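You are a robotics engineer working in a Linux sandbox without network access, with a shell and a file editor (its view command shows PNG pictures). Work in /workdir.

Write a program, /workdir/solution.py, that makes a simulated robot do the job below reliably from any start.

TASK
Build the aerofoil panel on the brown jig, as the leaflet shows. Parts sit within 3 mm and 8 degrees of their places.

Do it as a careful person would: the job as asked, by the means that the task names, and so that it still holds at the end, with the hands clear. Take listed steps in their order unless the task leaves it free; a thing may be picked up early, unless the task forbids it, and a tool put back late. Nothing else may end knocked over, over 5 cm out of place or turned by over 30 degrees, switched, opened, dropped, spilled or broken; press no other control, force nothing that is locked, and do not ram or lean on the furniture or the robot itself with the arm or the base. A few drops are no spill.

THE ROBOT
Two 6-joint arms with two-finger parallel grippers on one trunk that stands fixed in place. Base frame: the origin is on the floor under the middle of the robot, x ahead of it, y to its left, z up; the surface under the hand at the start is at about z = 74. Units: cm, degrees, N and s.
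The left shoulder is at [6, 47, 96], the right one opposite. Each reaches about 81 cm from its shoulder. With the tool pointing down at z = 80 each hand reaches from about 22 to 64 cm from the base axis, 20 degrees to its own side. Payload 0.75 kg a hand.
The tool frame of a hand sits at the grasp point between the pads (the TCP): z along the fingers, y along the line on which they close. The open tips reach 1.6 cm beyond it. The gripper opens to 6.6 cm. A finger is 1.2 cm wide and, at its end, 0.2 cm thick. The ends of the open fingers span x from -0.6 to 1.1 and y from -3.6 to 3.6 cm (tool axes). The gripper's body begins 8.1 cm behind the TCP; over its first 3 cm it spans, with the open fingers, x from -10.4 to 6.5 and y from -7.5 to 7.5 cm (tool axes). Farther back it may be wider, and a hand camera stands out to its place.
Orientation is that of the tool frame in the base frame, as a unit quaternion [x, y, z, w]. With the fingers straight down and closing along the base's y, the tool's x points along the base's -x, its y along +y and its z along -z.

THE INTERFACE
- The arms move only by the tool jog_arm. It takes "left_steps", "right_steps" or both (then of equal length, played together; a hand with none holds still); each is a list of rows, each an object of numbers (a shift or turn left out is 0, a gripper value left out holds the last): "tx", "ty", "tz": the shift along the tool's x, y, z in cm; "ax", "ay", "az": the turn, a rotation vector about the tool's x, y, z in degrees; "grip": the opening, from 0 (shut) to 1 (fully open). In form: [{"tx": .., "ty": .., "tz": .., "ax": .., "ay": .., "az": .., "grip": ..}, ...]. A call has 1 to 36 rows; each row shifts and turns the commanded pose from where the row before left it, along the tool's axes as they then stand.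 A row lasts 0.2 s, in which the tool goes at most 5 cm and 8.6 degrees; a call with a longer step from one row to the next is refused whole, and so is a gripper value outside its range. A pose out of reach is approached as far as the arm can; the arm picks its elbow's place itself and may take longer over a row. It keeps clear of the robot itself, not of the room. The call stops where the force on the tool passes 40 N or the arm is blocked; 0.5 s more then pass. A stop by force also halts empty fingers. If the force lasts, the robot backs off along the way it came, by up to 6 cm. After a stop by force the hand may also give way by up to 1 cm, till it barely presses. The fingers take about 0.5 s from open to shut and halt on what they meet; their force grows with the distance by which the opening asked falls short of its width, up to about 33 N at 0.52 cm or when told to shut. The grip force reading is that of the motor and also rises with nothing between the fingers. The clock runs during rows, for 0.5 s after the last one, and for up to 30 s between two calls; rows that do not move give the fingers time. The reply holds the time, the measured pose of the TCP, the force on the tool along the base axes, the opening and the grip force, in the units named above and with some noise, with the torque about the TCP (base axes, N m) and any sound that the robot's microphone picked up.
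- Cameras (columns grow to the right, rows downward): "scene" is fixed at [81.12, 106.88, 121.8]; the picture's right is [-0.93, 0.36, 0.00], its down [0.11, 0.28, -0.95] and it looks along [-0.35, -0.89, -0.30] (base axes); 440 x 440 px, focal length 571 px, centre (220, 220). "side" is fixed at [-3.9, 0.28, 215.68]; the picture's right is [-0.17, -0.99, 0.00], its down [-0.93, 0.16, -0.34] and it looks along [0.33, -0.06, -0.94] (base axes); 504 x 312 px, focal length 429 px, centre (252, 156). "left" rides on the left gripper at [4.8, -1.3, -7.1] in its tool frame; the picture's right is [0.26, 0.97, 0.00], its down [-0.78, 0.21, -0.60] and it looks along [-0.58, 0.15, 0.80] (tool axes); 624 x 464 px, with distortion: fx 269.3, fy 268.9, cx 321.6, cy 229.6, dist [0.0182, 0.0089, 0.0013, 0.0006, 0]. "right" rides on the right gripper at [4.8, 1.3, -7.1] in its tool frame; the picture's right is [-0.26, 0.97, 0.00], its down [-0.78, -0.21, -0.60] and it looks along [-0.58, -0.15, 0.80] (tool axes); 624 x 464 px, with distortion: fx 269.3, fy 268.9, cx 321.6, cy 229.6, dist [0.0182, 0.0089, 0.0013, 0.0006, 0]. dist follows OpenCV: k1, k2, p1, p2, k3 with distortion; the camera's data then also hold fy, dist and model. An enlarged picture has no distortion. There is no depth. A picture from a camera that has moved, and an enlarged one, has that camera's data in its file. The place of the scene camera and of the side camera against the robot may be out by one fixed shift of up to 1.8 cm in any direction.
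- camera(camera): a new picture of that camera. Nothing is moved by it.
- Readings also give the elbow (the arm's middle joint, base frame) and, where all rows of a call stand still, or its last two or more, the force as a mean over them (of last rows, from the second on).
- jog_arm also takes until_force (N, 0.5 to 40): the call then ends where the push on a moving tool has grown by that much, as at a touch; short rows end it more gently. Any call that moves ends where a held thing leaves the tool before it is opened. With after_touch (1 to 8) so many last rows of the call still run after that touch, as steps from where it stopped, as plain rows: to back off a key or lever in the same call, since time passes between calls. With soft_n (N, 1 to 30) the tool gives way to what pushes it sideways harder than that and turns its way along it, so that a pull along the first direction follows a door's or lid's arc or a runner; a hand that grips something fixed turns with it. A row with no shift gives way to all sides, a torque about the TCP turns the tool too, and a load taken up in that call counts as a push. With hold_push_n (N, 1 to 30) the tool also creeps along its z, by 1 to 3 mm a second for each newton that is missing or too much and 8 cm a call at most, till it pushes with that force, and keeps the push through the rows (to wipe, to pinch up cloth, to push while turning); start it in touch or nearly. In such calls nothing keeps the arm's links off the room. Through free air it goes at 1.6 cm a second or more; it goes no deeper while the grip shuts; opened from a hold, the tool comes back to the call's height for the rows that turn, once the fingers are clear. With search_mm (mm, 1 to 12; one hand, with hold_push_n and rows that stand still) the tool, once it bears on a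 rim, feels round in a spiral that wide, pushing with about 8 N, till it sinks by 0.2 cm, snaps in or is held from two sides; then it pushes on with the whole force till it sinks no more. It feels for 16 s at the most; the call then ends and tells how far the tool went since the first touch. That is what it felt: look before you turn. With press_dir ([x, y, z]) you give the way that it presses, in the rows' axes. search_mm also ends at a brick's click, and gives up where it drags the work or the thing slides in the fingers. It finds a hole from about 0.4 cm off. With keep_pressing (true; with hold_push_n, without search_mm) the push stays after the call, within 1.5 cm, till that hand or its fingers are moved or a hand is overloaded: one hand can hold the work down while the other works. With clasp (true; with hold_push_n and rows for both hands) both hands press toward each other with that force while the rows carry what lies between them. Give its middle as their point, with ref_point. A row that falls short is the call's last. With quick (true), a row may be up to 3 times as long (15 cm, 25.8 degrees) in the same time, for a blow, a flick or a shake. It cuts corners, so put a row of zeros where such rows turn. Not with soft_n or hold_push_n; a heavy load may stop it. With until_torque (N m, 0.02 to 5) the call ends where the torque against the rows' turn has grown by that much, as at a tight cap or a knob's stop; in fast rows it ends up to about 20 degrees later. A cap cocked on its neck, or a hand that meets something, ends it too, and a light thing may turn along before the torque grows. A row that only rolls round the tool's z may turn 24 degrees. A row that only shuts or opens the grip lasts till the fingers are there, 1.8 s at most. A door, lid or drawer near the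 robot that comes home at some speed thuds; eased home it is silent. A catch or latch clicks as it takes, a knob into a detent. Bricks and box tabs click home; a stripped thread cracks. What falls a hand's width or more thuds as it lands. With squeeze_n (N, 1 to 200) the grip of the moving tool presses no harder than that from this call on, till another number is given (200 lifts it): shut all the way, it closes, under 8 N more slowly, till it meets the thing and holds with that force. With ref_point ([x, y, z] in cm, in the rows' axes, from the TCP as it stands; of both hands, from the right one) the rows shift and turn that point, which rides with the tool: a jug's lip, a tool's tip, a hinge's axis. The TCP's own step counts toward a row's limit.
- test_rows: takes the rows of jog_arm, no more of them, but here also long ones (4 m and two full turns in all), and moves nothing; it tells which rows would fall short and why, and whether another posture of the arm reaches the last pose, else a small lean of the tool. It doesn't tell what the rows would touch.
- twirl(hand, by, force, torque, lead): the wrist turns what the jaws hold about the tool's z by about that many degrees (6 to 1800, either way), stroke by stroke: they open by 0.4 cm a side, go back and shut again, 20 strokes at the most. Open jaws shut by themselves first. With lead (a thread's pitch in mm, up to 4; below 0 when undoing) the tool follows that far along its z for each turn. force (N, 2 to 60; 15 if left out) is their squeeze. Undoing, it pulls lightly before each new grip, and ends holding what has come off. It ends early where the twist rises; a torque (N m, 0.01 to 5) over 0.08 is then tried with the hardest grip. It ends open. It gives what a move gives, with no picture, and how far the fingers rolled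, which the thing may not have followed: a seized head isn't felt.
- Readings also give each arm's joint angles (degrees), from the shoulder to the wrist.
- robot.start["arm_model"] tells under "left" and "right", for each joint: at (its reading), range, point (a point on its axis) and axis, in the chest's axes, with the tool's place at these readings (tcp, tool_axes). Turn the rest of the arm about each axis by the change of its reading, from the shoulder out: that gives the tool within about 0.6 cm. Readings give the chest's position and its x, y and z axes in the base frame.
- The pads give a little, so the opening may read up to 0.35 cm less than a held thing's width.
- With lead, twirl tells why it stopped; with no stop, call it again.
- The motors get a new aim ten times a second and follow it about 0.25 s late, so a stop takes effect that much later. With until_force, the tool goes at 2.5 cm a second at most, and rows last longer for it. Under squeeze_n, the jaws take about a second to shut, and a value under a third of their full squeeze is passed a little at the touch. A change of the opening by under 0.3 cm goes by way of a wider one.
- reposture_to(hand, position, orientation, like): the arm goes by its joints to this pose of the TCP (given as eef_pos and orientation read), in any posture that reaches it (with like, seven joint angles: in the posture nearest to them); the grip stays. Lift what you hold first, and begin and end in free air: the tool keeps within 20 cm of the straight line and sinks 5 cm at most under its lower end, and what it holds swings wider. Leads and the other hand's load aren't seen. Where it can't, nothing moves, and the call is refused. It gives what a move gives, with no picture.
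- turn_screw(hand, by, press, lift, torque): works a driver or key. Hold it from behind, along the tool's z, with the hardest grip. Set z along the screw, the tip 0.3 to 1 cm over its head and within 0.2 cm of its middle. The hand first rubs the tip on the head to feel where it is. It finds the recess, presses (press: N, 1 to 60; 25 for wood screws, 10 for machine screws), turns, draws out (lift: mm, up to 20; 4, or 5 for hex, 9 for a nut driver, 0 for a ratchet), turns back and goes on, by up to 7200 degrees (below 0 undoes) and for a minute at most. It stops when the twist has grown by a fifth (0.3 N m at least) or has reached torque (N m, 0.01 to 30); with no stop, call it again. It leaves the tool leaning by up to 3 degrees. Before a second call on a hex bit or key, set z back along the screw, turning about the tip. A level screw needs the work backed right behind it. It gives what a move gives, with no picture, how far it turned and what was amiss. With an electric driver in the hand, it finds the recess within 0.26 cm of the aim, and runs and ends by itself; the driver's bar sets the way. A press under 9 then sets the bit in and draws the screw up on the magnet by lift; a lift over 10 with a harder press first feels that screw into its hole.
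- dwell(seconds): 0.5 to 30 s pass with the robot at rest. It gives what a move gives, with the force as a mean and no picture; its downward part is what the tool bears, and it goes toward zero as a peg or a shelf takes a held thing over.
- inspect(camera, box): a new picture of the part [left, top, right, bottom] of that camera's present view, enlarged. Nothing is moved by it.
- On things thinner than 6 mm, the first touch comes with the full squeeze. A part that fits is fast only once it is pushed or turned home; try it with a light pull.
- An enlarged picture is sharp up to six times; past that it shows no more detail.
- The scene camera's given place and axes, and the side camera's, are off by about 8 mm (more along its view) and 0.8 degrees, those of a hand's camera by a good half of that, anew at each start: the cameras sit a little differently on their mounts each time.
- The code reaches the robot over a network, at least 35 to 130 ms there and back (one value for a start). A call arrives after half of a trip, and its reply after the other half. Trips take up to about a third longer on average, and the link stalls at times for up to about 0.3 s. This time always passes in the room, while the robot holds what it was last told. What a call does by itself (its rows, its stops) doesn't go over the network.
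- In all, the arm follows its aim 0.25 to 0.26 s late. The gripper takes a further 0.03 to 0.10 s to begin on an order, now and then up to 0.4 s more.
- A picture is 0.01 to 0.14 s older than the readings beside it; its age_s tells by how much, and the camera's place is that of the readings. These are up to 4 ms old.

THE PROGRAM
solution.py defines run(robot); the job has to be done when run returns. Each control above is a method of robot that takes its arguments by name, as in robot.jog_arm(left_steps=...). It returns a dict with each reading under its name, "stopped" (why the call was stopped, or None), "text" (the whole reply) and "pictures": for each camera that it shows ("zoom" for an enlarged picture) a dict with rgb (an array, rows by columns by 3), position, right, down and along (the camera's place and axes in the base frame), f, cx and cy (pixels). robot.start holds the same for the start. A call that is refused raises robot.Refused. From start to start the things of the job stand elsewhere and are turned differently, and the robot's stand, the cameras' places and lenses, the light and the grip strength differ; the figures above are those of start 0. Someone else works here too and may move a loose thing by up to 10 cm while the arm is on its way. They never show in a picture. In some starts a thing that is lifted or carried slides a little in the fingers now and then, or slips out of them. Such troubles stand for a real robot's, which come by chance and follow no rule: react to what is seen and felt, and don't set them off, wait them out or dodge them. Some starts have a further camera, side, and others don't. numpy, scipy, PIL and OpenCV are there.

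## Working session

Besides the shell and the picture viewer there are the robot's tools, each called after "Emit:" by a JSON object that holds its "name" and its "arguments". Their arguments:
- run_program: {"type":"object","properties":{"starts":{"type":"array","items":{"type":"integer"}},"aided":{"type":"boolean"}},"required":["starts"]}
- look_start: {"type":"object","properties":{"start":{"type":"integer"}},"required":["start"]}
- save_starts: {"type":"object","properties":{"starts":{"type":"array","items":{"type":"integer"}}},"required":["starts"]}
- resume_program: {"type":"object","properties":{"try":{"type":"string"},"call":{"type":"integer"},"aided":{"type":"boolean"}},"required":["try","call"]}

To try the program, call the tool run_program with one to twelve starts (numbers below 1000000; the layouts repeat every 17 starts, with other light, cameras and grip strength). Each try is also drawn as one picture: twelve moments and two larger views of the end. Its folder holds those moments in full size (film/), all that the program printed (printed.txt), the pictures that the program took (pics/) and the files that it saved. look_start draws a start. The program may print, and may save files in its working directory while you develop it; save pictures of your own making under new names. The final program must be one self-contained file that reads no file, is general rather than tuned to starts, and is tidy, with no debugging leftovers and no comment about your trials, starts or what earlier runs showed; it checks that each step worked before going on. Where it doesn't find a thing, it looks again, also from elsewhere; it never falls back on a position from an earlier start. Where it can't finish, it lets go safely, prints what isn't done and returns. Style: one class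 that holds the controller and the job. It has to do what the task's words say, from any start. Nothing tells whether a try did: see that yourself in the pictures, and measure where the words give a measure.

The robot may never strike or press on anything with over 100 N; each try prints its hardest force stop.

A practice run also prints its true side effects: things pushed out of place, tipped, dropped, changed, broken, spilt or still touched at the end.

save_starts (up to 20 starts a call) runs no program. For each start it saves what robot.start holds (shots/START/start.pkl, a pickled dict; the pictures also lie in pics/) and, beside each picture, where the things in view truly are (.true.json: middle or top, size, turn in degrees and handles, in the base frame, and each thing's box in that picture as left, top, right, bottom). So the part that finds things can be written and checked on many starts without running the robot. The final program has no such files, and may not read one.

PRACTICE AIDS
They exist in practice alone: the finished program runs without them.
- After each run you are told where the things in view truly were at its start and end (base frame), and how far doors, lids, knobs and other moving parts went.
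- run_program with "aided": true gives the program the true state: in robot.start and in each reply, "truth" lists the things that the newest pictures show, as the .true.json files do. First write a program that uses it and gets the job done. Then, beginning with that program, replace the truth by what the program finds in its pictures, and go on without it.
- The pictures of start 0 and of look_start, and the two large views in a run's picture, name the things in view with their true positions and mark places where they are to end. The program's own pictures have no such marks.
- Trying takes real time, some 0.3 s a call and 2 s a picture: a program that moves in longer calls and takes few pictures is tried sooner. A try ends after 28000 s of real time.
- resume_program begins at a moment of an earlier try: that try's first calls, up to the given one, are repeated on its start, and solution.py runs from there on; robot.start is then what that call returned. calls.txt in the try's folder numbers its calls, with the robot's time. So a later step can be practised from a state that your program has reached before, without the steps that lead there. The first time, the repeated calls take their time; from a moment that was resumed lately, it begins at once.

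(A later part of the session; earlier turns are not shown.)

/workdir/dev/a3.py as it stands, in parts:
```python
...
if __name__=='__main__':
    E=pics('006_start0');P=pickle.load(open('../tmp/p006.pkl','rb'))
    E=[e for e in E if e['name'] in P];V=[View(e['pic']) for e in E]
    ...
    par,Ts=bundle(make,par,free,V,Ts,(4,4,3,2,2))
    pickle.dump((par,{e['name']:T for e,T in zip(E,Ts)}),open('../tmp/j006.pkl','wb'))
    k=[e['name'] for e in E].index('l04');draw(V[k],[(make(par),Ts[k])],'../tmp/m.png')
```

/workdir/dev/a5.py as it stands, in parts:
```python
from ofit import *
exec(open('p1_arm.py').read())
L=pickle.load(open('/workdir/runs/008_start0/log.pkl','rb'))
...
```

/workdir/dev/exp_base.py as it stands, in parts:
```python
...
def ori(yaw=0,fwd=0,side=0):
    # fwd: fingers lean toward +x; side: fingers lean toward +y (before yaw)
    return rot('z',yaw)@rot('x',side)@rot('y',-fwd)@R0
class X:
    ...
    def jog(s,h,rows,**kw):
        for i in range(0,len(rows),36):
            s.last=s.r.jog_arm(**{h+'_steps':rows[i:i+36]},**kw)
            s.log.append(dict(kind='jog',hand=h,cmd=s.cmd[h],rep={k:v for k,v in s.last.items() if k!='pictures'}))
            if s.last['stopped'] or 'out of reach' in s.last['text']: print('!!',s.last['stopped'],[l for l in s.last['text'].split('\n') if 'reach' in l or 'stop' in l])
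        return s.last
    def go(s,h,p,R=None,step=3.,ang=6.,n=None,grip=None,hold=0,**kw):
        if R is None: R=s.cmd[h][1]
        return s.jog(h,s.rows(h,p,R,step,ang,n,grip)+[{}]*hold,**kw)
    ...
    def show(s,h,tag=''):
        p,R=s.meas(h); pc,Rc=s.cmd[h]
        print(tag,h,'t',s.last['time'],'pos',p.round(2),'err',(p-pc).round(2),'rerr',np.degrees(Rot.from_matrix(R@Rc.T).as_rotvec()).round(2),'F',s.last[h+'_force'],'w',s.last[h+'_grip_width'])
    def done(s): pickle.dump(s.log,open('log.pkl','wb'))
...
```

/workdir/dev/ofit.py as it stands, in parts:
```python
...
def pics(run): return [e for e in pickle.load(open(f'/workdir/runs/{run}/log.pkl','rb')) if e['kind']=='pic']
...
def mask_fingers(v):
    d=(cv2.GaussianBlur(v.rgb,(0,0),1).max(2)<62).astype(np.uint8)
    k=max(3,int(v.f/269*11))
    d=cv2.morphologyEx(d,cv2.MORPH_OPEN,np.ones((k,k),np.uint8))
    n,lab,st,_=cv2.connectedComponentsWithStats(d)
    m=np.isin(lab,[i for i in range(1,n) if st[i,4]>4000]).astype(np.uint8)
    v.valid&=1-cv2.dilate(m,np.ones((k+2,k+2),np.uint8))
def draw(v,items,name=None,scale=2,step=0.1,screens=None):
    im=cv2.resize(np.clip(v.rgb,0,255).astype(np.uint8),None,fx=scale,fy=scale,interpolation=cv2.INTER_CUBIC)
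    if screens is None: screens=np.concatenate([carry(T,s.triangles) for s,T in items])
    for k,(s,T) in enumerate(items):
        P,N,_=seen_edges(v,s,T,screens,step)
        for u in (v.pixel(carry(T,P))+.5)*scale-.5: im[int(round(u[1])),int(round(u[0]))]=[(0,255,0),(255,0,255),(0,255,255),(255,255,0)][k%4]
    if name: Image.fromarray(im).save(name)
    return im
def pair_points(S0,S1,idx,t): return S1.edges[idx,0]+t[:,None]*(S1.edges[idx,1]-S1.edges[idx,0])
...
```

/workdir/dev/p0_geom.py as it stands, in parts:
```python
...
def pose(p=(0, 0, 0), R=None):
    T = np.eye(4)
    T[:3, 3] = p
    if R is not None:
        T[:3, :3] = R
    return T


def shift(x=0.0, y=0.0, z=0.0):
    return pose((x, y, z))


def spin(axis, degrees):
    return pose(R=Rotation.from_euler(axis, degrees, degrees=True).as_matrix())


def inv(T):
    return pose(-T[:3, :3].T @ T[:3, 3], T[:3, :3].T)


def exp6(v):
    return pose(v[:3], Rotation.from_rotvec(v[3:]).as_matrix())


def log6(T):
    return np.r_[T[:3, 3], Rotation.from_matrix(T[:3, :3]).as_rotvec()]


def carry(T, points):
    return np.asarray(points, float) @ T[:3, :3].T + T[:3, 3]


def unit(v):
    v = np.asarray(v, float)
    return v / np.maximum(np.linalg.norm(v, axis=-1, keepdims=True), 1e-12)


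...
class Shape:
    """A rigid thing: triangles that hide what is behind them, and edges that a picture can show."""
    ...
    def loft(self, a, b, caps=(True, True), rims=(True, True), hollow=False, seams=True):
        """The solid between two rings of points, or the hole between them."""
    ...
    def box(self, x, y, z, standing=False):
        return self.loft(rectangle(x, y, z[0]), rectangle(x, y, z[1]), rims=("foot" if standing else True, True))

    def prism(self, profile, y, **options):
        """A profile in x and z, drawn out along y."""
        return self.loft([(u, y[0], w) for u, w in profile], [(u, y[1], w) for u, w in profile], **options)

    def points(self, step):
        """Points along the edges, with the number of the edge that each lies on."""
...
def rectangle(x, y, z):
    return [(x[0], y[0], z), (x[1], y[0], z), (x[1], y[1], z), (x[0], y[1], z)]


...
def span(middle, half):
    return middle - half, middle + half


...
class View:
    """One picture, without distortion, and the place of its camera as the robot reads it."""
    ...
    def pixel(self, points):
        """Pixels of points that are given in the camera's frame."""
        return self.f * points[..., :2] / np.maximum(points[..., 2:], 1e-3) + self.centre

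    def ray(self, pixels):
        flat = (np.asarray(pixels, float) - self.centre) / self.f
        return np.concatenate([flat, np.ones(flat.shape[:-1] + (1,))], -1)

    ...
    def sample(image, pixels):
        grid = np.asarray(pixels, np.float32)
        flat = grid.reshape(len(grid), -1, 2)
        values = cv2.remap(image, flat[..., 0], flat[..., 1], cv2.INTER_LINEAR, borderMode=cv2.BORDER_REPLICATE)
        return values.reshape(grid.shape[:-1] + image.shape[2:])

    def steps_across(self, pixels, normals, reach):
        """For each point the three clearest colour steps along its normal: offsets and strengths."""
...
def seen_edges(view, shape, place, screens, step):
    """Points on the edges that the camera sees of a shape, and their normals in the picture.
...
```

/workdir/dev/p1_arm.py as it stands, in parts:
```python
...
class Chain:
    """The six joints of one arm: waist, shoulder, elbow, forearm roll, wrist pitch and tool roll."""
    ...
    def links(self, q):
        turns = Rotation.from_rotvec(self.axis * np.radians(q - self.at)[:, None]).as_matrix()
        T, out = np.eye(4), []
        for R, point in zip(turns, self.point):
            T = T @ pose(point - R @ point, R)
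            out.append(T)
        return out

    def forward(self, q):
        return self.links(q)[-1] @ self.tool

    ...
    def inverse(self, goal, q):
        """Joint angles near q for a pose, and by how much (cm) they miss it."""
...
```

View /workdir/tmp/m.png

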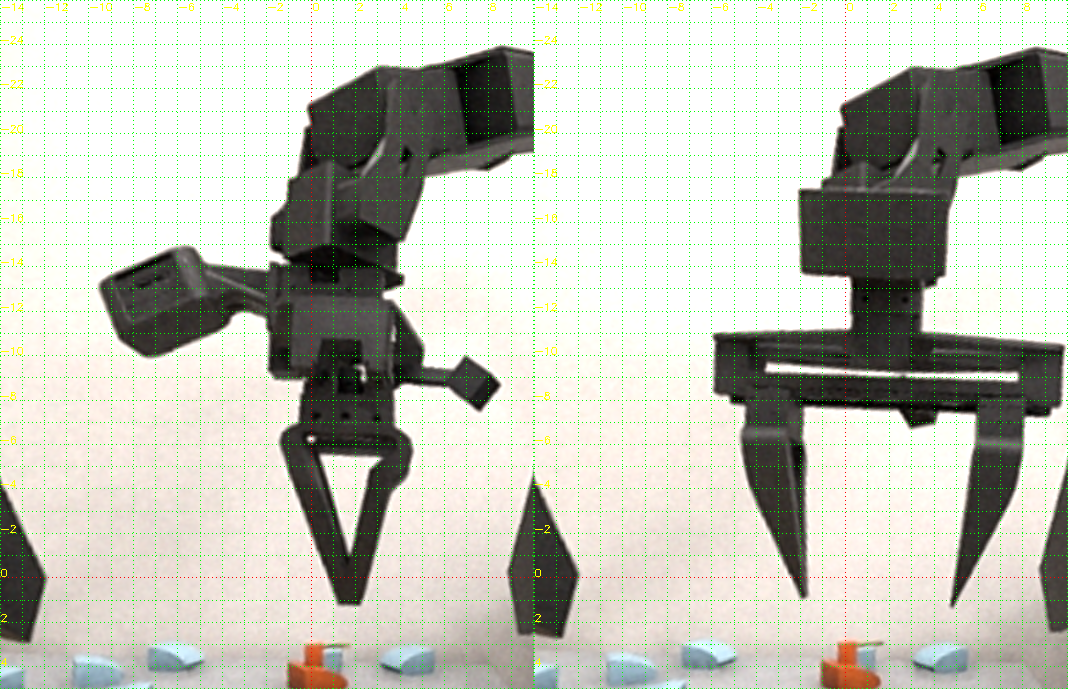

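View /workdir/tmp/m2.png

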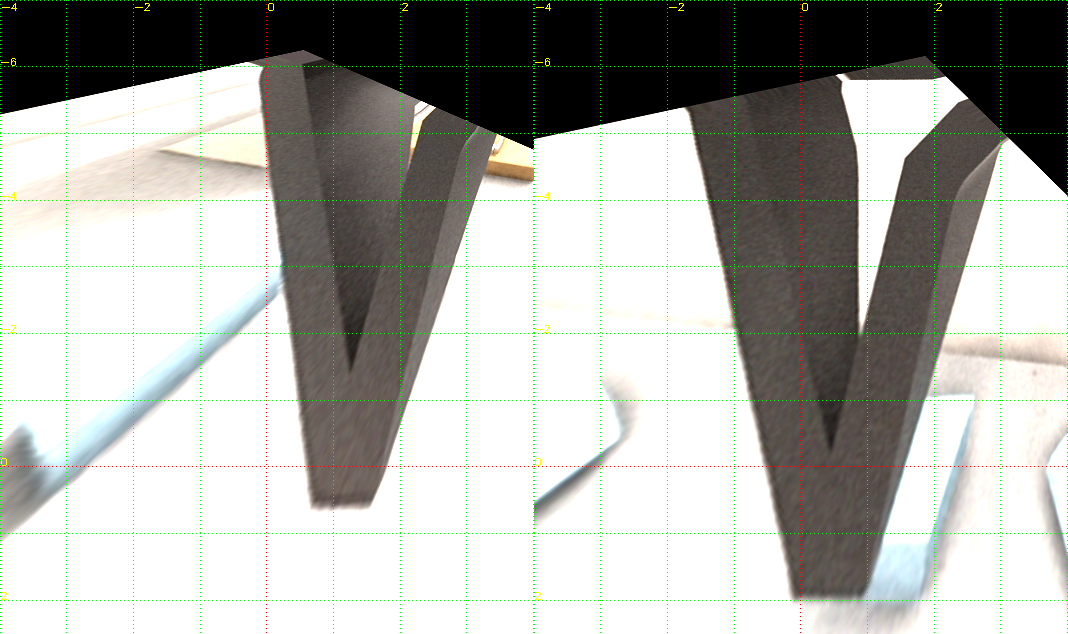

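```bash
cd /workdir/dev; cat >> ofit.py <<'EOF'
def bundle2(make,par,free,views,Ts,group,reaches=(5,3,2,2),step=.25,minS=.05,extra=None,prior=None,verbose=True,keys=None,sel_fn=None):
    """make(par,key); Ts per group; prior: (T0s, sigma6)"""
    par=dict(par);Ts=list(Ts);nv=len(Ts);keys=keys or [None]*len(views)
    for reach in reaches:
        obs=[];cache={}
        for k,v in enumerate(views):
            T=Ts[group[k]]
            if keys[k] not in cache:
                S=make(par,keys[k]);allP,allI=S.points(step); e=S.edges[allI]; allT=np.linalg.norm(allP-e[:,0],axis=1)/np.maximum(np.linalg.norm(e[:,1]-e[:,0],axis=1),1e-9)
                D=[]
                for f in free:
                    q=dict(par);q[f]+=1e-4;D.append((pair_points(S,make(q,keys[k]),allI,allT)-allP)/1e-4)
                cache[keys[k]]=S,np.array(D).reshape(len(free),len(allP),3)
            S,D=cache[keys[k]]
            scr=carry(T,S.triangles)
            if extra: scr=np.concatenate([scr,extra(k,T)])
            P,N,sel=seen_edges(v,S,T,scr,step)
            if not len(P): obs.append(None);continue
            C=carry(T,P);uv=v.pixel(C);z=max(1,(v.f/269)**.7)
            o,s=v.steps_across(uv,N,reach*z)
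            g=np.c_[N,-(N*C[:,:2]).sum(1)/C[:,2]]*(v.f/C[:,2:])@T[:3,:3]
            obs.append((o/z,s,np.c_[g,np.cross(P,g)]/z,np.einsum('knd,nd->nk',D[:,sel],g)/z))
        x=np.zeros(6*nv+len(free))
        for it in range(12):
            sig=max(.35,reach*.6*.75**it);H=np.eye(len(x))*1e-1;b=np.zeros(len(x));st=[]
            if prior:
                for g in range(nv):
                    w=(.3/np.array(prior[1]))**2;ii=np.arange(6*g,6*g+6);H[ii,ii]+=w;b[ii]+=w*(log6(inv(Ts[g])@prior[0][g])-x[ii])
            for k,ob in enumerate(obs):
                if ob is None: st.append((0,0,0));continue
                o,s,J,K=ob;ii=np.r_[6*group[k]:6*group[k]+6,6*nv:len(x)];A=np.c_[J,K]
                r=o-(A@x[ii])[:,None];w=np.minimum(s/.15,1)*(s>minS)*np.exp(-.5*(r/sig)**2/2);j=w.argmax(1);a=np.arange(len(j));r=r[a,j];w=w[a,j]
                H[np.ix_(ii,ii)]+=A.T@(A*w[:,None]);b[ii]+=A.T@(w*r);st.append((len(r),(w>.2).mean(),np.sqrt((w*r*r).sum()/max(w.sum(),1e-9))))
            x+=np.linalg.solve(H,b)
        Ts=[T@exp6(x[6*k:6*k+6]) for k,T in enumerate(Ts)]
        for i,k in enumerate(free): par[k]+=x[6*nv+i]
    sd=np.sqrt(np.diag(np.linalg.inv(H)))[6*nv:]*.3
    if verbose:
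        print(' '.join(f'{k}={par[k]:.3f}'+(f'({s:.2f})' if s>.01 else '') for k,s in zip(free,sd)))
        print(' '.join(f'[{n} {a:.2f} {r:.2f}]' for n,a,r in st[:24]))
    return par,Ts
def nominal_mount(h):
    s=1 if h=='right' else -1
    al=unit([-.577,-.153*s,.802]);ri=unit([-.2563*s,.9666,0]);dn=unit(np.cross(al,ri));ri=np.cross(dn,al)
    return pose([4.81,1.28*s,-7.07],np.c_[ri,dn,al])
EOF
cat > a6.py <<'EOF'
from ofit import *
import itertools
E={e['name']:e for e in pics('008_start0')}
def make(p,w):
    S=Shape()
    for s in(-1,1):
        S.loft(rectangle((p['xa'],p['xb']),sorted((s*(w/2+p['g0']),s*(w/2+p['g0']+p['t0']))),p['zt']),
               rectangle((p['xc'],p['xd']),sorted((s*(w/2+p['g1']),s*(w/2+p['g1']+p['t1']))),-2.5),rims=(True,False))
    return S
par=dict(xa=-.4,xb=.8,g0=0,t0=.2,zt=1.6,xc=-1.3,xd=1.7,g1=.3,t1=1.3)
# first guess by clicked tip corners
def tips(v):
    d=(cv2.GaussianBlur(v.rgb,(0,0),.7).max(2)<80).astype(np.uint8)
    return d
for h in('right','left'):
    # triangulate the near tip corner of both fingers from open and half-open pictures
    pts={}
    for g,w in((100,6.6),(75,4.99),(50,3.3),(25,1.65)):
        v=View(E[f'{h[0]}f{g}']['pic']);M=nominal_mount(h)
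        d=cv2.morphologyEx(tips(v),cv2.MORPH_OPEN,np.ones((3,3),np.uint8));n,lab,st,_=cv2.connectedComponentsWithStats(d)
        for i in range(1,n):
            if st[i,4]>15000:
                yy,xx=np.nonzero(lab==i);r=v.ray(np.c_[xx,yy])@M[:3,:3].T
                el=r[:,0]/r[:,2];ok=el>el.max()-.012
                s=1 if xx.mean()>320 else -1
                yv=(r[:,1]/r[:,2])[ok]
                pts[(g,s)]=(s*w/2,el.max(),yv.min() if s>0 else yv.max())
    A=np.array(list(pts.values()));c=np.polyfit(A[:,2],A[:,0],1);print(h,A.T,c,'tip x,z rel camera',c[0]*A[:,1].mean(),c[0])
EOF
python3 a6.py
```

```text
right [[ 3.3   -3.3    2.495 -2.495  1.65  -1.65   0.825 -0.825]
 [-0.281 -0.423 -0.275 -0.427 -0.281 -0.419 -0.277 -0.404]
 [ 0.747 -0.498  0.749 -0.412  0.744 -0.32   0.743 -0.327]] [ 3.712 -0.661] tip x,z rel camera -1.292582584385178 3.7121497354521984
left [[-3.3    3.3   -2.495  2.495 -1.65   1.65  -0.825]
 [-0.497 -0.259 -0.498 -0.27  -0.496 -0.267 -0.272]
 [-0.255  0.714 -0.166  0.714 -0.066  0.711  0.742]] [ 4.685 -1.72 ] tip x,z rel camera -1.712569639948474 4.685188750712557
```

```bash
cd /workdir/dev; cat > a6.py <<'EOF'
from ofit import *
E={e['name']:e for e in pics('008_start0')}
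def make(p,w):
    S=Shape()
    for s in(-1,1):
        S.loft(rectangle((p['xa'],p['xb']),sorted((s*(w/2+p['g0']),s*(w/2+p['g0']+p['t0']))),p['zt']),
               rectangle((p['xc'],p['xd']),sorted((s*(w/2+p['g1']),s*(w/2+p['g1']+p['t1']))),-2.5),rims=(True,False))
    return S
if __name__=='__main__':
    v=View(E['rz100']['pic']);M=nominal_mount('right')
    r=v.ray([(111,236),(136,283),(516,131),(518,191),(303,186)])@M[:3,:3].T;r/=r[:,2:]
    D=6.6/(r[2,1]-r[0,1]);print(D,r*D+M[:3,3])
    c=(r*D+M[:3,3]);off=np.array([(c[0,0]+c[2,0])/2-.8,(c[0,1]+c[2,1])/2,c[0,2]-1.6]);print(off)
    par=dict(xa=-.4,xb=.8,g0=0,t0=.15,zt=1.6,xc=-1.3,xd=1.7,g1=.3,t1=1.3)
    T=inv(shift(*-off)@M)
    Image.fromarray(np.hstack([draw(View(E[n]['pic']),[(make(par,w),T)],scale=1,step=.03) for n,w in(('rf100',6.6),('rf50',3.3))])).save('../tmp/m.png')
EOF
python3 a6.py
```

```text
8.508008409962116 [[ 1.166 -3.023  1.438]
 [ 0.198 -3.018  1.438]
 [ 1.232  3.577  1.438]
 [ 0.249  3.565  1.438]
 [ 1.203  0.297  1.438]]
[ 0.399  0.277 -0.162]
```

View /workdir/tmp/m.png

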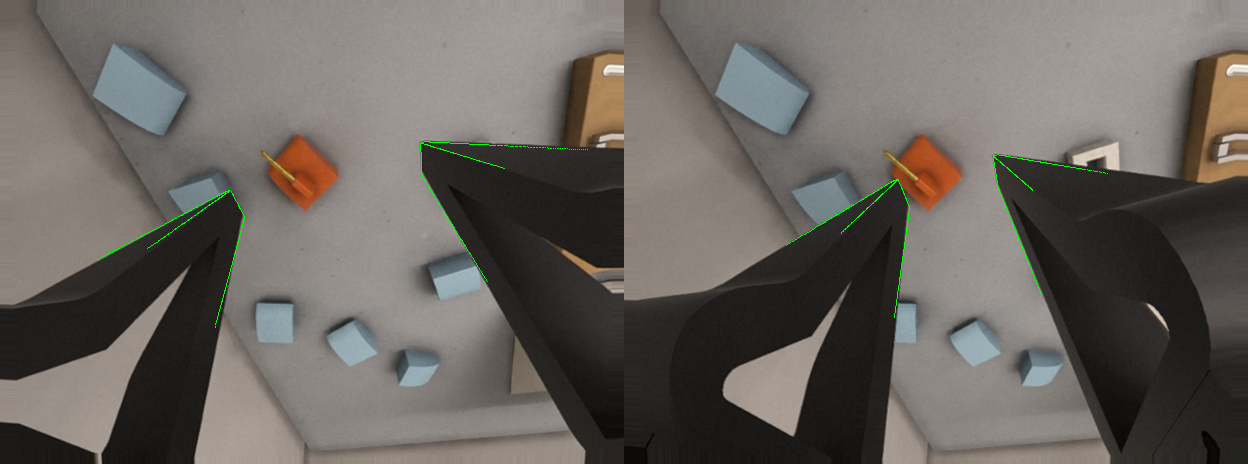

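```bash
cd /workdir/dev; cat > a7.py <<'EOF'
from a6 import *
par=dict(xa=-.3,xb=.7,g0=0,t0=.15,zt=1.6,xc=-1.3,xd=1.7,g1=.3,t1=1.3)
def make2(p,w):
    S=make(p,w);S.sharp[:]=False;return S
def coarse(v,h,w=6.6):
    M=nominal_mount(h);S=make2(par,w);T=inv(M);P,N,_=seen_edges(v,S,T,carry(T,S.triangles),.1)
    g=np.arange(-.9,.91,.06);best=(-1e9,None)
    offs=np.array([(a,b,c) for a in g for b in g for c in np.arange(-.8,.81,.2)])
    uv=v.pixel(carry(T,P[None]+offs[:,None]));lum=v.tone.mean(2)
    sc=np.minimum(abs(v.sample(lum,uv+2*N)-v.sample(lum,uv-2*N)),.4).mean(1)
    return T@shift(*offs[sc.argmax()]),sc.max()
V=[];G=[];K=[];Ts=[];T0=[]
for k,h in enumerate(('right','left')):
    for n,w in(('f100',6.6),('z100',6.6),('f75',4.97),('f50',3.3),('f25',1.65)):
        V.append(View(E[h[0]+n]['pic']));G.append(k);K.append(w)
    Ts.append(coarse(V[-5],h)[0]);T0.append(inv(nominal_mount(h)))
for s in range(1,17):
    d=pickle.load(open(f'../shots/{s}/start.pkl','rb'))
    for h in('right','left'):
        V.append(View(d['pictures'][h]));G.append(len(Ts));K.append(6.6);Ts.append(coarse(V[-1],h)[0]);T0.append(inv(nominal_mount(h)))
free=[k for k in par if k!='g0']
par,Ts=bundle2(make2,par,free,V,Ts,G,(5,3,2,2),step=.08,prior=(T0,[.3]*3+[.005]*3),keys=K)
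D=np.array([log6(inv(a)@b)*[1,1,1,57.3,57.3,57.3] for a,b in zip(T0,Ts)]);print(D[:8],D.mean(0),D.std(0))
Image.fromarray(np.hstack([draw(V[i],[(make(par,K[i]),Ts[G[i]])],scale=1,step=.03) for i in(1,4)] if 0 else [draw(V[1],[(make(par,6.6),Ts[0])],scale=2,step=.05)])).save('../tmp/m.png')
EOF
python3 a7.py
```

```text
xa=-0.260(0.05) xb=0.737(0.05) t0=0.177 zt=1.625(0.05) xc=-1.731(0.05) xd=1.576(0.05) g1=0.408 t1=1.561(0.02)
[252 1.00 0.16] [155 1.00 0.18] [252 1.00 0.28] [252 0.98 0.18] [252 0.96 0.43] [252 0.99 0.16] [165 0.99 0.20] [252 0.96 0.29] [252 0.91 0.20] [252 0.73 0.53] [252 1.00 0.12] [252 0.98 0.13] [252 0.98 0.12] [252 0.96 0.14] [252 1.00 0.12] [252 0.98 0.15] [252 1.00 0.10] [252 0.99 0.14] [252 0.99 0.10] [252 0.98 0.15] [252 0.98 0.11] [252 0.98 0.14] [252 1.00 0.09] [250 0.96 0.15]
[[ 0.452  0.267 -0.156 -0.061  0.276 -0.414]
 [-0.275 -0.18   0.142  0.386 -0.739 -0.191]
 [ 0.109  0.194 -0.058 -0.096  0.304 -0.658]
 [ 0.495  0.094 -0.076  0.323 -0.036  0.301]
 [ 0.176  0.232 -0.343 -0.044  0.045 -0.236]
 [-0.003  0.283  0.793  0.082  0.133  0.572]
 [ 0.415 -0.336 -0.021  0.035  0.289 -0.39 ]
 [ 0.161  0.478 -0.812  0.408  0.032  0.674]] [-0.     0.045  0.     0.007 -0.01  -0.009] [0.366 0.284 0.428 0.292 0.303 0.304]
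```

```bash
cd /workdir/dev; cat > a8.py <<'EOF'
from ofit import *
import a3
exec(open('p1_arm.py').read())
def make(p,key=None):
    S=Shape()
    S.loft(rectangle(span(0,p['hx']),span(0,p['hy']),-p['h']),rectangle(span(0,p['hx']),span(0,p['hy']),0),caps=(False,False),rims=('foot',True))
    for i in range(8):
        for x,l in ((p['sx0'],p['sl0']),(p['sx1'],p['sl1'])):
            y=(i-3.5)*4.6;w=p['sw']+(.1 if i in(0,7) else 0)
            S.loft(rectangle(span(x,l),span(y,w),-p['cd']),rectangle(span(x,l+p['c']),span(y,w+p['c']),0),caps=(False,False),rims=('foot',True),hollow=True,seams=False)
    S.prism([(p['f0'],0),(p['f1'],0),(p['f2'],p['fh']),(p['f3'],p['fh'])],span(0,p['fy']))
    for x in (p['t0'],p['t1']): S.box(span(x,p['tw']),span(0,p['ty']),(0,p['th']),True)
    for sg in (-1,1):
        for s2 in (-1,1):
            S.loft(rectangle(sorted((p['cx']+s2*p['cb'],p['cx']+s2*p['co'])),sorted((sg*p['cy0'],sg*p['cy1'])),0),rectangle(sorted((p['cx']+s2*p['ci'],p['cx']+s2*p['co'])),sorted((sg*p['cy0'],sg*p['cy1'])),p['ch']),rims=('foot',True))
        S.loft(rectangle(span(p['cx'],p['ew']),sorted((sg*p['eb'],sg*p['ey1'])),0),rectangle(span(p['cx'],p['ew']),sorted((sg*p['ey0'],sg*p['ey1'])),p['eh']),rims=('foot',True))
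    return S
par=dict(hx=9.49,hy=18.98,h=1.88,sx0=-5.39,sx1=5.2,sl0=.73,sl1=.73,sw=.23,c=.1,cd=.1,f0=-8.5,f1=-7.53,f2=-8.11,f3=-8.5,fh=.4,fy=16.5,t0=-2.2,t1=1.8,tw=.15,ty=1.2,th=.47,cx=-3.29,cb=.45,ci=.6,co=1.,cy0=16.7,cy1=18.3,ch=.72,ew=.45,eb=17.68,ey0=17.82,ey1=18.4,eh=.72)
if __name__=='__main__':
    _,P=pickle.load(open('../tmp/j006.pkl','rb'))
    E=[e for e in pics('006_start0') if e['name'] in P];V=[View(e['pic']) for e in E];Ts=[P[e['name']]@shift(.19,0,0) for e in E];G=list(range(len(E)))
    E7={e['name']:e for e in pics('007_start0')}
    # left arm's world correction from a similar pose
    for names,ref in((('a0','a1','a2'),'l01'),(('b0','b1'),'l01'),(('c0','c1','c2'),'l01'),(('d1','d2'),'r03')):
        k=[e['name'] for e in E].index(ref);Jw=V[k].read@Ts[k]
        v=View(E7[names[0]]['pic']);mask_fingers(v)
        _,(T,)=bundle2(make,par,[],[v],[inv(v.read)@Jw],[0],(20,14,8,5,3),verbose=True)
        for n in names: V.append(View(E7[n]['pic']));G.append(len(Ts))
        Ts.append(T)
    for v in V: mask_fingers(v)
    par,Ts=bundle2(make,par,list(par),V,Ts,G,(3,3,2,2,2),step=.15)
    pickle.dump((par,{e['name']:T for e,T in zip(E,Ts)},Ts[len(E):]),open('../tmp/j006b.pkl','wb'))
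    n=len(E);Image.fromarray(np.hstack([draw(V[k],[(make(par),Ts[G[k]])],scale=1,step=.04) for k in(n+1,n+4)])).save('../tmp/m.png')
EOF
python3 a8.py
```

```text
[672 0.64 0.36]

[373 0.59 0.36]

[290 0.45 0.29]

[144 0.57 0.28]
hx=9.454 hy=18.907 h=1.869 sx0=-5.376 sx1=5.199 sl0=0.753 sl1=0.752 sw=0.243 c=0.070 cd=0.190 f0=-8.473 f1=-7.513 f2=-8.090 f3=-8.567 fh=0.376 fy=16.434 t0=-2.188 t1=1.798 tw=0.150 ty=1.204 th=0.464 cx=-3.278 cb=0.421 ci=0.591 co=1.003 cy0=16.638 cy1=18.243 ch=0.706 ew=0.432 eb=17.593 ey0=17.766 ey1=18.344 eh=0.709
[2680 0.90 0.22] [2191 0.86 0.23] [1747 0.89 0.23] [1187 0.83 0.27] [1430 0.84 0.24] [785 0.89 0.25] [1529 0.83 0.24] [1775 0.87 0.24] [1388 0.88 0.23] [1297 0.87 0.22] [1745 0.90 0.23] [1341 0.85 0.22] [1640 0.81 0.22] [1418 0.82 0.23] [2600 0.90 0.21] [1998 0.93 0.21] [1353 0.91 0.24] [1218 0.83 0.26] [1539 0.84 0.23] [2426 0.84 0.24] [1805 0.82 0.22] [1075 0.69 0.37] [242 0.40 0.43] [145 0.17 0.47]
```

View /workdir/tmp/m.png

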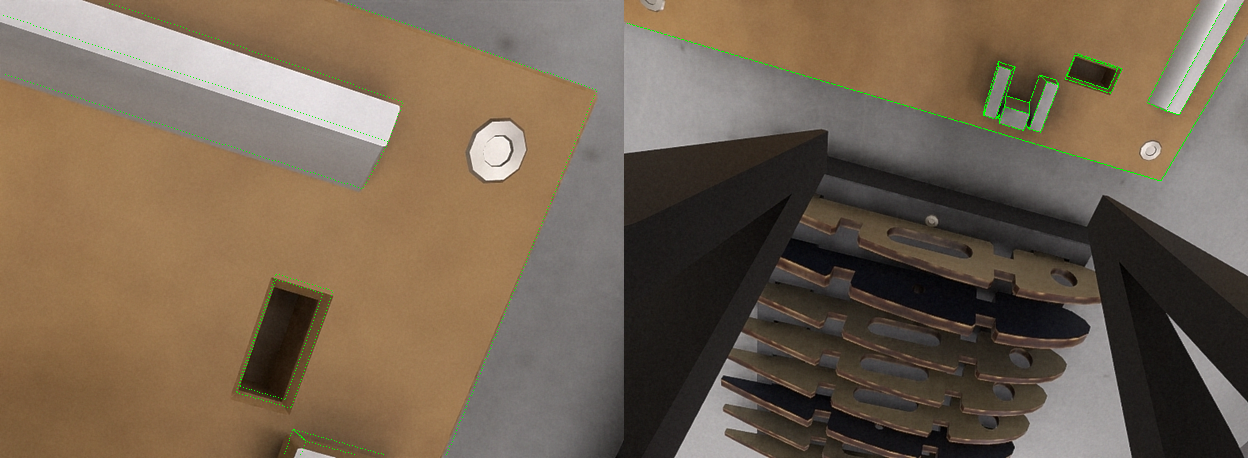

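```bash
cd /workdir/dev; cat > a9.py <<'EOF'
from ofit import *
E={e['name']:e for e in pics('007_start0')};E.update({e['name']:e for e in pics('008_start0')})
for a,b in(('a0','a1'),('a0','a2'),('b0','b1'),('c0','c1'),('c0','c2'),('d1','d2'),('e0','e1'),('g0','g1'),('i0','i1'),('rf100','rz100'),('lf100','lz100')):
    A,B=View(E[a]['pic']),View(E[b]['pic'])
    yy,xx=np.mgrid[:B.height,:B.width];uv=A.pixel(B.ray(np.stack([xx,yy],-1))).astype(np.float32)
    W=cv2.remap(A.rgb.mean(2),uv[...,0],uv[...,1],cv2.INTER_CUBIC);k=B.f/A.f
    Z=cv2.GaussianBlur(B.rgb.mean(2),(0,0),.7*k)
    _,M=cv2.findTransformECC(Z,W,np.eye(2,3,dtype=np.float32),cv2.MOTION_TRANSLATION)
    print(a,b,round(k,2),M[:,2]/k,E[b]['box'])
EOF
python3 a9.py
sed -i "s/y=(i-3.5)\*4.6;w=p\['sw'\]+(.1 if i in(0,7) else 0)/y=(i-3.5)*p['pitch']+(np.sign(i-3.5)*p['eo'] if i in(0,7) else 0);w=p['sw']+(.1 if i in(0,7) else 0)/; s/par=dict(hx=9.49,hy=18.98/par=dict(pitch=4.6,eo=.1,hx=9.5,hy=19./; s/bundle2(make,par,list(par)/bundle2(make,par,[k for k in par if k!='hy']/" a8.py; python3 a8.py
```

```text
a0 a1 3.86 [ 1.202 -1.168] [np.float64(299.40833676175237), np.float64(81.92705438656468), np.float64(459.40833676175237), np.float64(200.32705438656467)]
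a0 a2 5.22 [ 1.855 -1.016] [np.float64(233.5099174774747), np.float64(49.06510238399054), np.float64(353.5099174774747), np.float64(137.86510238399055)]
b0 b1 1.56 [-0.006  0.166] [np.float64(95.13879440630075), np.float64(77.21069195255791), np.float64(495.13879440630075), np.float64(373.2106919525579)]
c0 c1 3.1 [0.056 0.392] [np.float64(263.6809473748814), np.float64(122.85515132387332), np.float64(463.6809473748814), np.float64(270.8551513238733)]
c0 c2 3.1 [0.141 0.34 ] [np.float64(146.14936615348702), np.float64(89.82898116092127), np.float64(346.149366153487), np.float64(237.82898116092127)]
d1 d2 3.45 [0.138 0.274] [np.float64(230.54362421696493), np.float64(112.13127555450774), np.float64(410.54362421696493), np.float64(245.33127555450773)]
e0 e1 2.82 [0.043 0.073] [np.float64(141.65310665335838), np.float64(97.92417217919777), np.float64(361.65310665335835), np.float64(260.7241721791978)]
g0 g1 3.88 [0.024 0.198] [np.float64(225.47277657052842), np.float64(155.22829298421976), np.float64(385.4727765705284), np.float64(273.6282929842198)]
i0 i1 2.23 [0.203 0.03 ] [np.float64(184.49620355127013), np.float64(33.3824849187578), np.float64(464.4962035512701), np.float64(240.58248491875779)]
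rf100 rz100 2.14 [0.172 0.205] [180, 80, 470, 295]
lf100 lz100 2.14 [0.139 0.226] [180, 80, 470, 295]

[673 0.65 0.35]

[390 0.46 0.39]

[316 0.53 0.33]

[209 0.45 0.28]
pitch=4.610 eo=0.097 hx=9.494 h=1.880 sx0=-5.395 sx1=5.223 sl0=0.749 sl1=0.746 sw=0.237 c=0.080 cd=0.192 f0=-8.509 f1=-7.544 f2=-8.125 f3=-8.604 fh=0.384 fy=16.520 t0=-2.198 t1=1.807 tw=0.151 ty=1.209 th=0.464 cx=-3.289 cb=0.426 ci=0.595 co=1.009 cy0=16.717 cy1=18.334 ch=0.713 ew=0.438 eb=17.690 ey0=17.849 ey1=18.442 eh=0.713
[2712 0.89 0.21] [2199 0.87 0.22] [1751 0.89 0.21] [1184 0.86 0.23] [1435 0.85 0.22] [785 0.90 0.23] [1544 0.85 0.21] [1781 0.86 0.22] [1388 0.89 0.21] [1300 0.88 0.18] [1757 0.90 0.21] [1346 0.85 0.21] [1662 0.81 0.21] [1423 0.82 0.22] [2646 0.89 0.20] [2036 0.93 0.20] [1375 0.92 0.21] [1232 0.85 0.25] [1537 0.85 0.21] [2431 0.85 0.22] [1805 0.84 0.22] [1090 0.70 0.34] [241 0.38 0.33] [148 0.19 0.28]
```

```bash
cd /workdir/dev; cat > a10.py <<'EOF'
from ofit import *
exec(open('p1_arm.py').read())
par,P,_=pickle.load(open('../tmp/j006b.pkl','rb'))
L=pickle.load(open('/workdir/runs/006_start0/log.pkl','rb'));st=L[0]['rep']
E=[e for e in L if e['kind']=='pic' and e['name'] in P]
d2r=np.array([1,1,1,1/57.3,1/57.3,1/57.3])
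mount={'right':inv(inv(nominal_mount('right'))@exp6(np.array([0.452,0.267,-0.156,-0.061,0.276,-0.414])*d2r)),'left':inv(inv(nominal_mount('left'))@exp6(np.array([-0.275,-0.18,0.142,0.386,-0.739,-0.191])*d2r))}
Jw=shift(48,-8,75.88)
for h in('right','left'):
    C=Chain(st['arm_model'][h],np.array(st['chest position']));D=[]
    for e in E:
        if e['cam']!=h: continue
        T=P[e['name']].copy();T[:3,3]*=.9978
        true=Jw@inv(T)@inv(mount[h]);read=View(e['pic']).read@inv(nominal_mount(h))
        q=np.array(e['rep'][h+'_joint angles'])[C.USED];qr,_=C.inverse(read,q);qt,m=C.inverse(true,q)
        print(e['name'],q,(qt-qr).round(1),'dp',(true[:3,3]-read[:3,3]).round(2),'tool rot',(log6(inv(read)@true)[3:]*57.3).round(1),e['rep'][h+'_force']);D.append((qr,true))
    for name,n in(('offsets',6),('offsets+tool',12),('off+tool+base',18)):
        def f(x):
            x=np.r_[x,np.zeros(18-n)]
            return np.concatenate([log6(inv(exp6(x[12:]*d2r)@C.forward(q+x[:6])@exp6(x[6:12]*d2r))@T)/d2r*[1,1,1,.3,.3,.3] for q,T in D]+[x*.01])
        r=least_squares(f,np.zeros(n));print(name,r.x.round(2),'rms',r.fun[:-18].reshape(-1,6).std(0)/[1,1,1,.3,.3,.3])
EOF
python3 a10.py
```

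```text
r00 [48.5 35.2 64.2 -0.1 80.9 48.3] [ 1.9 -2.8  4.6 -0.8 -3.7  3.3] dp [-1.46  0.51  0.18] tool rot [-1.  -1.8  1.2] [-8.5, -11.1, -1.0]
r01 [ 42.3  57.8  27.4  10.1 105.9  44. ] [ 1.6 -6.9 13.  -0.8 -8.2  2. ] dp [-1.49  0.49  0.01] tool rot [-0.8 -1.9  1.6] [-14.8, -13.9, -1.1]
r02 [42.1 27.4 87.3  0.1 66.2 42.2] [ 2.  -2.6  4.  -0.7 -3.3  3.3] dp [-1.46  0.45  0.16] tool rot [-0.8 -1.8  1. ] [10.4, 7.9, -2.8]
r03 [35.6 30.4 88.1  0.1 61.1 35.7] [ 1.8 -2.7  4.5 -0.9 -3.7  3.2] dp [-1.44  0.41  0.14] tool rot [-0.6 -1.9  0.9] [-0.7, 0.4, 2.4]
r04 [ 48.2  36.2  80.1 -13.6  54.8  55.2] [ 2.1 -2.3  3.9 -1.4 -3.1  4. ] dp [-1.61  0.67  0.28] tool rot [-1.3 -1.5  0.8] [-6.6, -8.2, 1.1]
r05 [ 54.9  43.5  70.5 -31.3  52.5  71.4] [ 2.1 -2.1  3.7 -1.6 -2.4  4.3] dp [-1.81  0.86  0.37] tool rot [-1.9 -1.   0.9] [-6.9, -10.2, 2.2]
r06 [41.1 35.6 73.4  0.1 72.5 -3.6] [ 1.8 -3.   5.1 -0.9 -4.1  3.2] dp [-1.44  0.37  0.11] tool rot [ 1.  -1.9  1.1] [-1.3, -1.0, -4.3]
r07 [ 36.7  38.1  67.    0.2  75.  -53.6] [ 1.5 -3.4  5.9 -1.  -4.4  3. ] dp [-1.38  0.29  0.14] tool rot [ 2.1 -0.5  1.1] [-11.8, -7.3, -0.9]
r08 [ 30.7  35.4  81.8  26.5  53.6 -73.4] [ 1.5 -3.1  5.4 -0.6 -4.5  1.8] dp [-1.4   0.08  0.06] tool rot [2.1 0.3 0.9] [11.2, 7.7, -3.8]
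r09 [ 34.5  35.6  71.6   0.   73.  -10.5] [ 1.6 -3.4  5.8 -1.  -4.4  2.9] dp [-1.41  0.3   0.1 ] tool rot [ 1.2 -1.8  1.1] [-10.4, -7.0, -0.1]
r10 [38.5 34.2 79.7 24.2 53.6 26.5] [ 1.8 -2.9  4.8 -0.6 -4.3  2.3] dp [-1.46  0.3   0.18] tool rot [-0.3 -2.   0.9] [10.1, 8.4, -3.2]
r11 [45.3 43.4 57.4  0.2 79.3 90.5] [ 1.8 -3.1  5.5 -0.8 -4.3  3.3] dp [-1.45  0.59  0.16] tool rot [-2.  -0.7  1.2] [-10.4, -11.8, -0.9]
r12 [ 43.2  52.7  40.    0.1  87.7 132.5] [ 1.7 -4.4  8.  -0.8 -5.6  3.1] dp [-1.35  0.59  0.16] tool rot [-2.   0.8  1.3] [-14.8, -13.1, -1.4]
r13 [44.  40.  58.1  0.1 82.8 89.7] [ 1.8 -3.1  5.3 -0.8 -4.1  3.3] dp [-1.4   0.59  0.14] tool rot [-2.  -0.8  1.3] [11.9, 11.0, -0.7]
r14 [48.6 36.7 63.8 -0.1 80.6 49.5] [ 1.9 -2.8  4.6 -0.8 -3.7  3.3] dp [-1.47  0.54  0.16] tool rot [-1.  -1.8  1.2] [10.2, 12.5, -1.0]
offsets [ 1.75 -2.75  4.61 -0.86 -3.55  3.07] rms [0.184 0.213 0.11  0.386 0.185 0.321]
offsets+tool [ 1.64 -2.89  4.19 -0.8  -3.02  1.47  0.17  0.02  0.34  0.02 -0.15  1.47] rms [0.165 0.203 0.126 0.345 0.162 0.232]
off+tool+base [ 0.95 -0.49  0.14 -1.04 -2.1   0.78  0.1   0.02  0.03  0.03  0.06  0.78 -2.13 -0.04  0.14 -0.16  0.48 -0.8 ] rms [0.013 0.017 0.012 0.029 0.047 0.021]
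l00 [51.4 42.8 51.   0.4 86.4 51.3] [ 1.  -3.1  5.6  0.7 -3.2  3.1] dp [-1.51 -0.07  0.04] tool rot [ 1.   0.1 -2.1] [-9.9, 14.2, -2.1]
l01 [48.8 53.8 45.7  0.3 80.8 48.7] [ 0.9 -3.5  6.7  0.8 -3.9  2.9] dp [-1.46 -0.04  0.03] tool rot [ 1.   0.2 -2.2] [-11.8, 12.9, 0.5]
l02 [ 57.6  51.4  56.1 -23.5  61.9  66.9] [ 1.1 -2.3  4.5  0.1 -2.1  4.1] dp [-1.5   0.01 -0.04] tool rot [ 0.7  0.4 -2.4] [8.9, -13.1, -3.1]
l03 [48.9 53.4 42.8  0.4 84.1  3.5] [ 0.8 -4.   7.7  0.8 -4.4  2.8] dp [-1.45  0.04  0.03] tool rot [ 0.8 -0.7 -2.1] [-4.2, 4.8, 0.1]
l04 [ 43.2  53.5  40.7   0.4  86.9 -46.6] [ 0.6 -4.4  8.5  0.8 -4.7  2.6] dp [-1.37  0.07  0.02] tool rot [ 0.  -1.  -2.1] [12.4, -12.9, -0.9]
l05 [ 39.7  45.9  59.1  22.   61.6 -58.5] [ 0.5 -3.1  5.7  1.3 -3.3  1.4] dp [-1.22  0.14  0.18] tool rot [-0.3 -1.  -2.4] [14.3, -12.1, -1.9]
offsets [ 0.79 -3.04  5.64  0.79 -3.04  2.77] rms [0.136 0.133 0.08  0.281 0.132 0.517]
offsets+tool [ 0.61 -2.92  4.51  0.95 -2.03  1.28  0.32 -0.09  0.46 -0.18 -0.28 -1.28] rms [0.047 0.114 0.095 0.208 0.103 0.325]
off+tool+base [ 0.21  0.55 -0.41  0.88 -0.61  0.9   0.09 -0.01 -0.01 -0.01  0.01 -0.9  -0.82  0.01  0.2  -0.11 -0.22  0.46] rms [0.013 0.008 0.018 0.032 0.042 0.022]
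```

```bash
cd /workdir/dev; cat > a11.py <<'EOF'
exec(open('a10.py').read().split('Jw=')[0])
CH={h:Chain(st['arm_model'][h],np.array(st['chest position'])) for h in('right','left')}
def grav(C,q):
    Ls=C.links(q);ax=[L[:3,:3]@a for L,a in zip(Ls,C.axis)];pt=[carry(L,p) for L,p in zip(Ls,C.point)];T=Ls[-1]@C.tool
    el,wr=pt[2],pt[4]
    masses=[(1,.93,pt[1]+.72*(el-pt[1])),(2,.85,el+.55*(wr-el)),(4,.75,carry(T,[-1,0,-11]))]
    return np.array([sum(m*np.cross(p-pt[j],[0,0,-.0981])@ax[j] for k,m,p in masses if k>=j or (k==4)) for j in range(6)])
D=[]
for e in E:
    h=e['cam'];C=CH[h];T=P[e['name']].copy();T[:3,3]*=.9978
    read=View(e['pic']).read@inv(nominal_mount(h));q=np.array(e['rep'][h+'_joint angles'])[C.USED];qr,_=C.inverse(read,q)
    D.append((h,qr,grav(C,qr),T))
print(np.array([d[2] for d in D]).round(1).T)
def f(x,sag,mo):
    Jw=pose(np.array([48,-8,75.88])+x[:3])@spin('z',x[3]*0);out=[]
    for h,q,g,T in D:
        k=4+18*(h=='left')
        cam=CH[h].forward(q+x[k:k+6]+sag*g*x[k+6:k+12])@mount[h]@exp6(x[k+12:k+18]*d2r*mo)
        out.append(log6(inv(cam)@Jw@inv(T))/d2r*[1,1,1,.3,.3,.3])
    return np.r_[np.concatenate(out),x*np.r_[.001*np.ones(4),np.tile(np.r_[.01*np.ones(6),.03*np.ones(6),.3*np.ones(3),.1*np.ones(3)],2)]]
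for sag,mo in((0,0),(0,1),(1,0),(1,1)):
    r=least_squares(f,np.zeros(40),args=(sag,mo));print(sag,mo,r.x[:4],'\n',r.x[4:].reshape(2,18).round(2),'\n rms',r.fun[:-40].reshape(-1,6).std(0)/[1,1,1,.3,.3,.3])
EOF
python3 a11.py
```

```text
[[ 0.   0.   0.   0.   0.   0.   0.   0.   0.   0.   0.   0.   0.   0.   0.   0.   0.   0.   0.   0.   0. ]
 [ 8.5  9.9  7.6  7.7  8.4  9.1  8.4  8.7  8.3  8.5  8.3  9.1  9.6  8.8  8.6  9.2  9.8  9.7  9.8  9.8  9.4]
 [ 3.6  3.5  3.3  3.2  3.4  3.5  3.4  3.5  3.4  3.5  3.5  3.5  3.5  3.5  3.6  3.6  3.6  3.6  3.6  3.6  3.7]
 [ 0.1 -0.1  0.   0.   0.2  0.3 -0.  -0.1 -0.3 -0.  -0.2  0.1  0.1  0.1  0.1  0.1  0.   0.3 -0.  -0.1 -0.3]
 [ 0.  -0.1  0.   0.1  0.1  0.1  0.1  0.   0.1  0.1  0.2 -0.  -0.1 -0.   0.   0.   0.   0.1  0.1  0.   0.2]
 [-0.  -0.  -0.   0.  -0.  -0.   0.   0.   0.   0.   0.  -0.  -0.  -0.  -0.   0.   0.  -0.   0.   0.   0. ]]
0 0 [ 1.972 -0.137 -0.259 -0.   ] 
 [[ 0.17 -0.07  0.35 -0.82 -2.25  1.53 -0.   -0.    0.    0.   -0.   -0.    0.   -0.   -0.   -0.   -0.   -0.  ]
 [-0.58  0.79 -1.05  0.8  -0.43  1.46  0.    0.    0.    0.    0.    0.    0.    0.    0.    0.    0.    0.  ]] 
 rms [0.045 0.037 0.02  0.059 0.04  0.063]
0 1 [ 1.87  -0.044 -0.183 -0.   ] 
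 [[ 0.26 -0.12  0.24 -0.86 -2.14  1.63  0.   -0.    0.    0.    0.    0.    0.01 -0.09 -0.04  0.1  -0.04 -0.03]
 [-0.56  0.51 -0.66  0.78 -0.52  1.46  0.    0.   -0.   -0.   -0.    0.    0.04 -0.04 -0.05  0.   -0.   -0.06]] 
 rms [0.023 0.029 0.015 0.057 0.035 0.04 ]
1 0 [ 1.973 -0.139 -0.241 -0.   ] 
 [[ 0.17  0.04  0.77 -0.83 -2.21  1.52  0.   -0.01 -0.13  0.77  0.19  0.02 -0.    0.   -0.    0.    0.    0.  ]
 [-0.58  1.16 -1.    0.8  -0.43  1.46 -0.   -0.04 -0.02  0.29  0.42  0.02  0.    0.    0.    0.    0.    0.  ]] 
 rms [0.04  0.039 0.017 0.051 0.044 0.057]
1 1 [ 1.864 -0.054 -0.211 -0.   ] 
 [[ 0.26 -0.15  0.6  -0.86 -2.13  1.62 -0.    0.   -0.09  0.41 -0.19 -0.08  0.01 -0.1  -0.01  0.07 -0.03 -0.01]
 [-0.55  0.63 -0.5   0.78 -0.57  1.47  0.   -0.01 -0.05  0.03  0.45  0.    0.04 -0.05 -0.04 -0.    0.01 -0.05]] 
 rms [0.022 0.029 0.014 0.043 0.03  0.039]
```

```bash
cd /workdir; cat > dev/e4.py <<'EOF'
def run(robot):
    x=X(robot);st=robot.start
    C=Chain(st['arm_model']['right'],np.array(st['chest position']))
    x.go('left',[30,25,100],ori())
    x.go('right',[46,-20,90],ori(90,0),hold=2)
    x.go('right',[54,-12,84],ori(180,-35),hold=2)
    q=np.array(x.last['right_joint angles'])[C.USED];q,_=C.inverse(pose(*x.cmd['right']),q);print(q)
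    for j,amp,d in((0,.8,.06),(1,1.3,.08),(2,1.2,.1),(3,.8,.1),(4,.8,.1),(5,.8,.1)):
        for s in [amp*.6]+list(np.arange(amp*.6+d,amp*.6+11*d,d))+[-amp*.3]+list(np.arange(-amp*.3-d,-amp*.3-9*d,-d))+[0]:
            qq=q.copy();qq[j]+=s;T=C.forward(qq);x.go('right',T[:3,3],T[:3,:3]);x.log[-1].update(j=j,qc=qq)
    # force stop
    x.go('right',[50,-18,80],ori(180,-20),hold=2);x.show('right','pre')
    r=x.go('right',[50,-18,75],step=.5,until_force=4);x.show('right','touch');print(r['text'])
    x.jog('right',[{},{}]);x.show('right','rest')
    x.jog('right',[{'tz':-3}]);x.show('right','up3')
    x.done()
EOF
cat dev/p0_geom.py dev/p1_arm.py dev/exp_base.py dev/e4.py > solution.py; cat > dev/a12.py <<'EOF'
from ofit import *
exec(open('p1_arm.py').read())
L=pickle.load(open('/workdir/runs/009_start0/log.pkl','rb'))
st=L[0]['rep'];C=Chain(st['arm_model']['right'],np.array(st['chest position']))
def est(r,h='right'):
    q0=np.array(r[h+'_joint angles'])[C.USED]
    def f(q):
        Ls=C.links(q);T=Ls[-1]@C.tool
        return np.r_[(q-q0)/.035,(T[:3,3]-r[h+'_eef_pos'])/.012,(carry(Ls[1],C.point[2])-r[h+'_elbow'])/.012]
    return least_squares(f,q0).x
for j in range(6):
    J=[e for e in L if e.get('j')==j];Q=np.array([est(e['rep']) for e in J]);c=np.array([e['qc'] for e in J])
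    print(j,'lag',(c-Q)[:,j].round(2));print('   dq',np.diff(Q[:,j]).round(2),'others',np.ptp(Q,axis=0).round(2))
EOF
```

```text
(no output)
```

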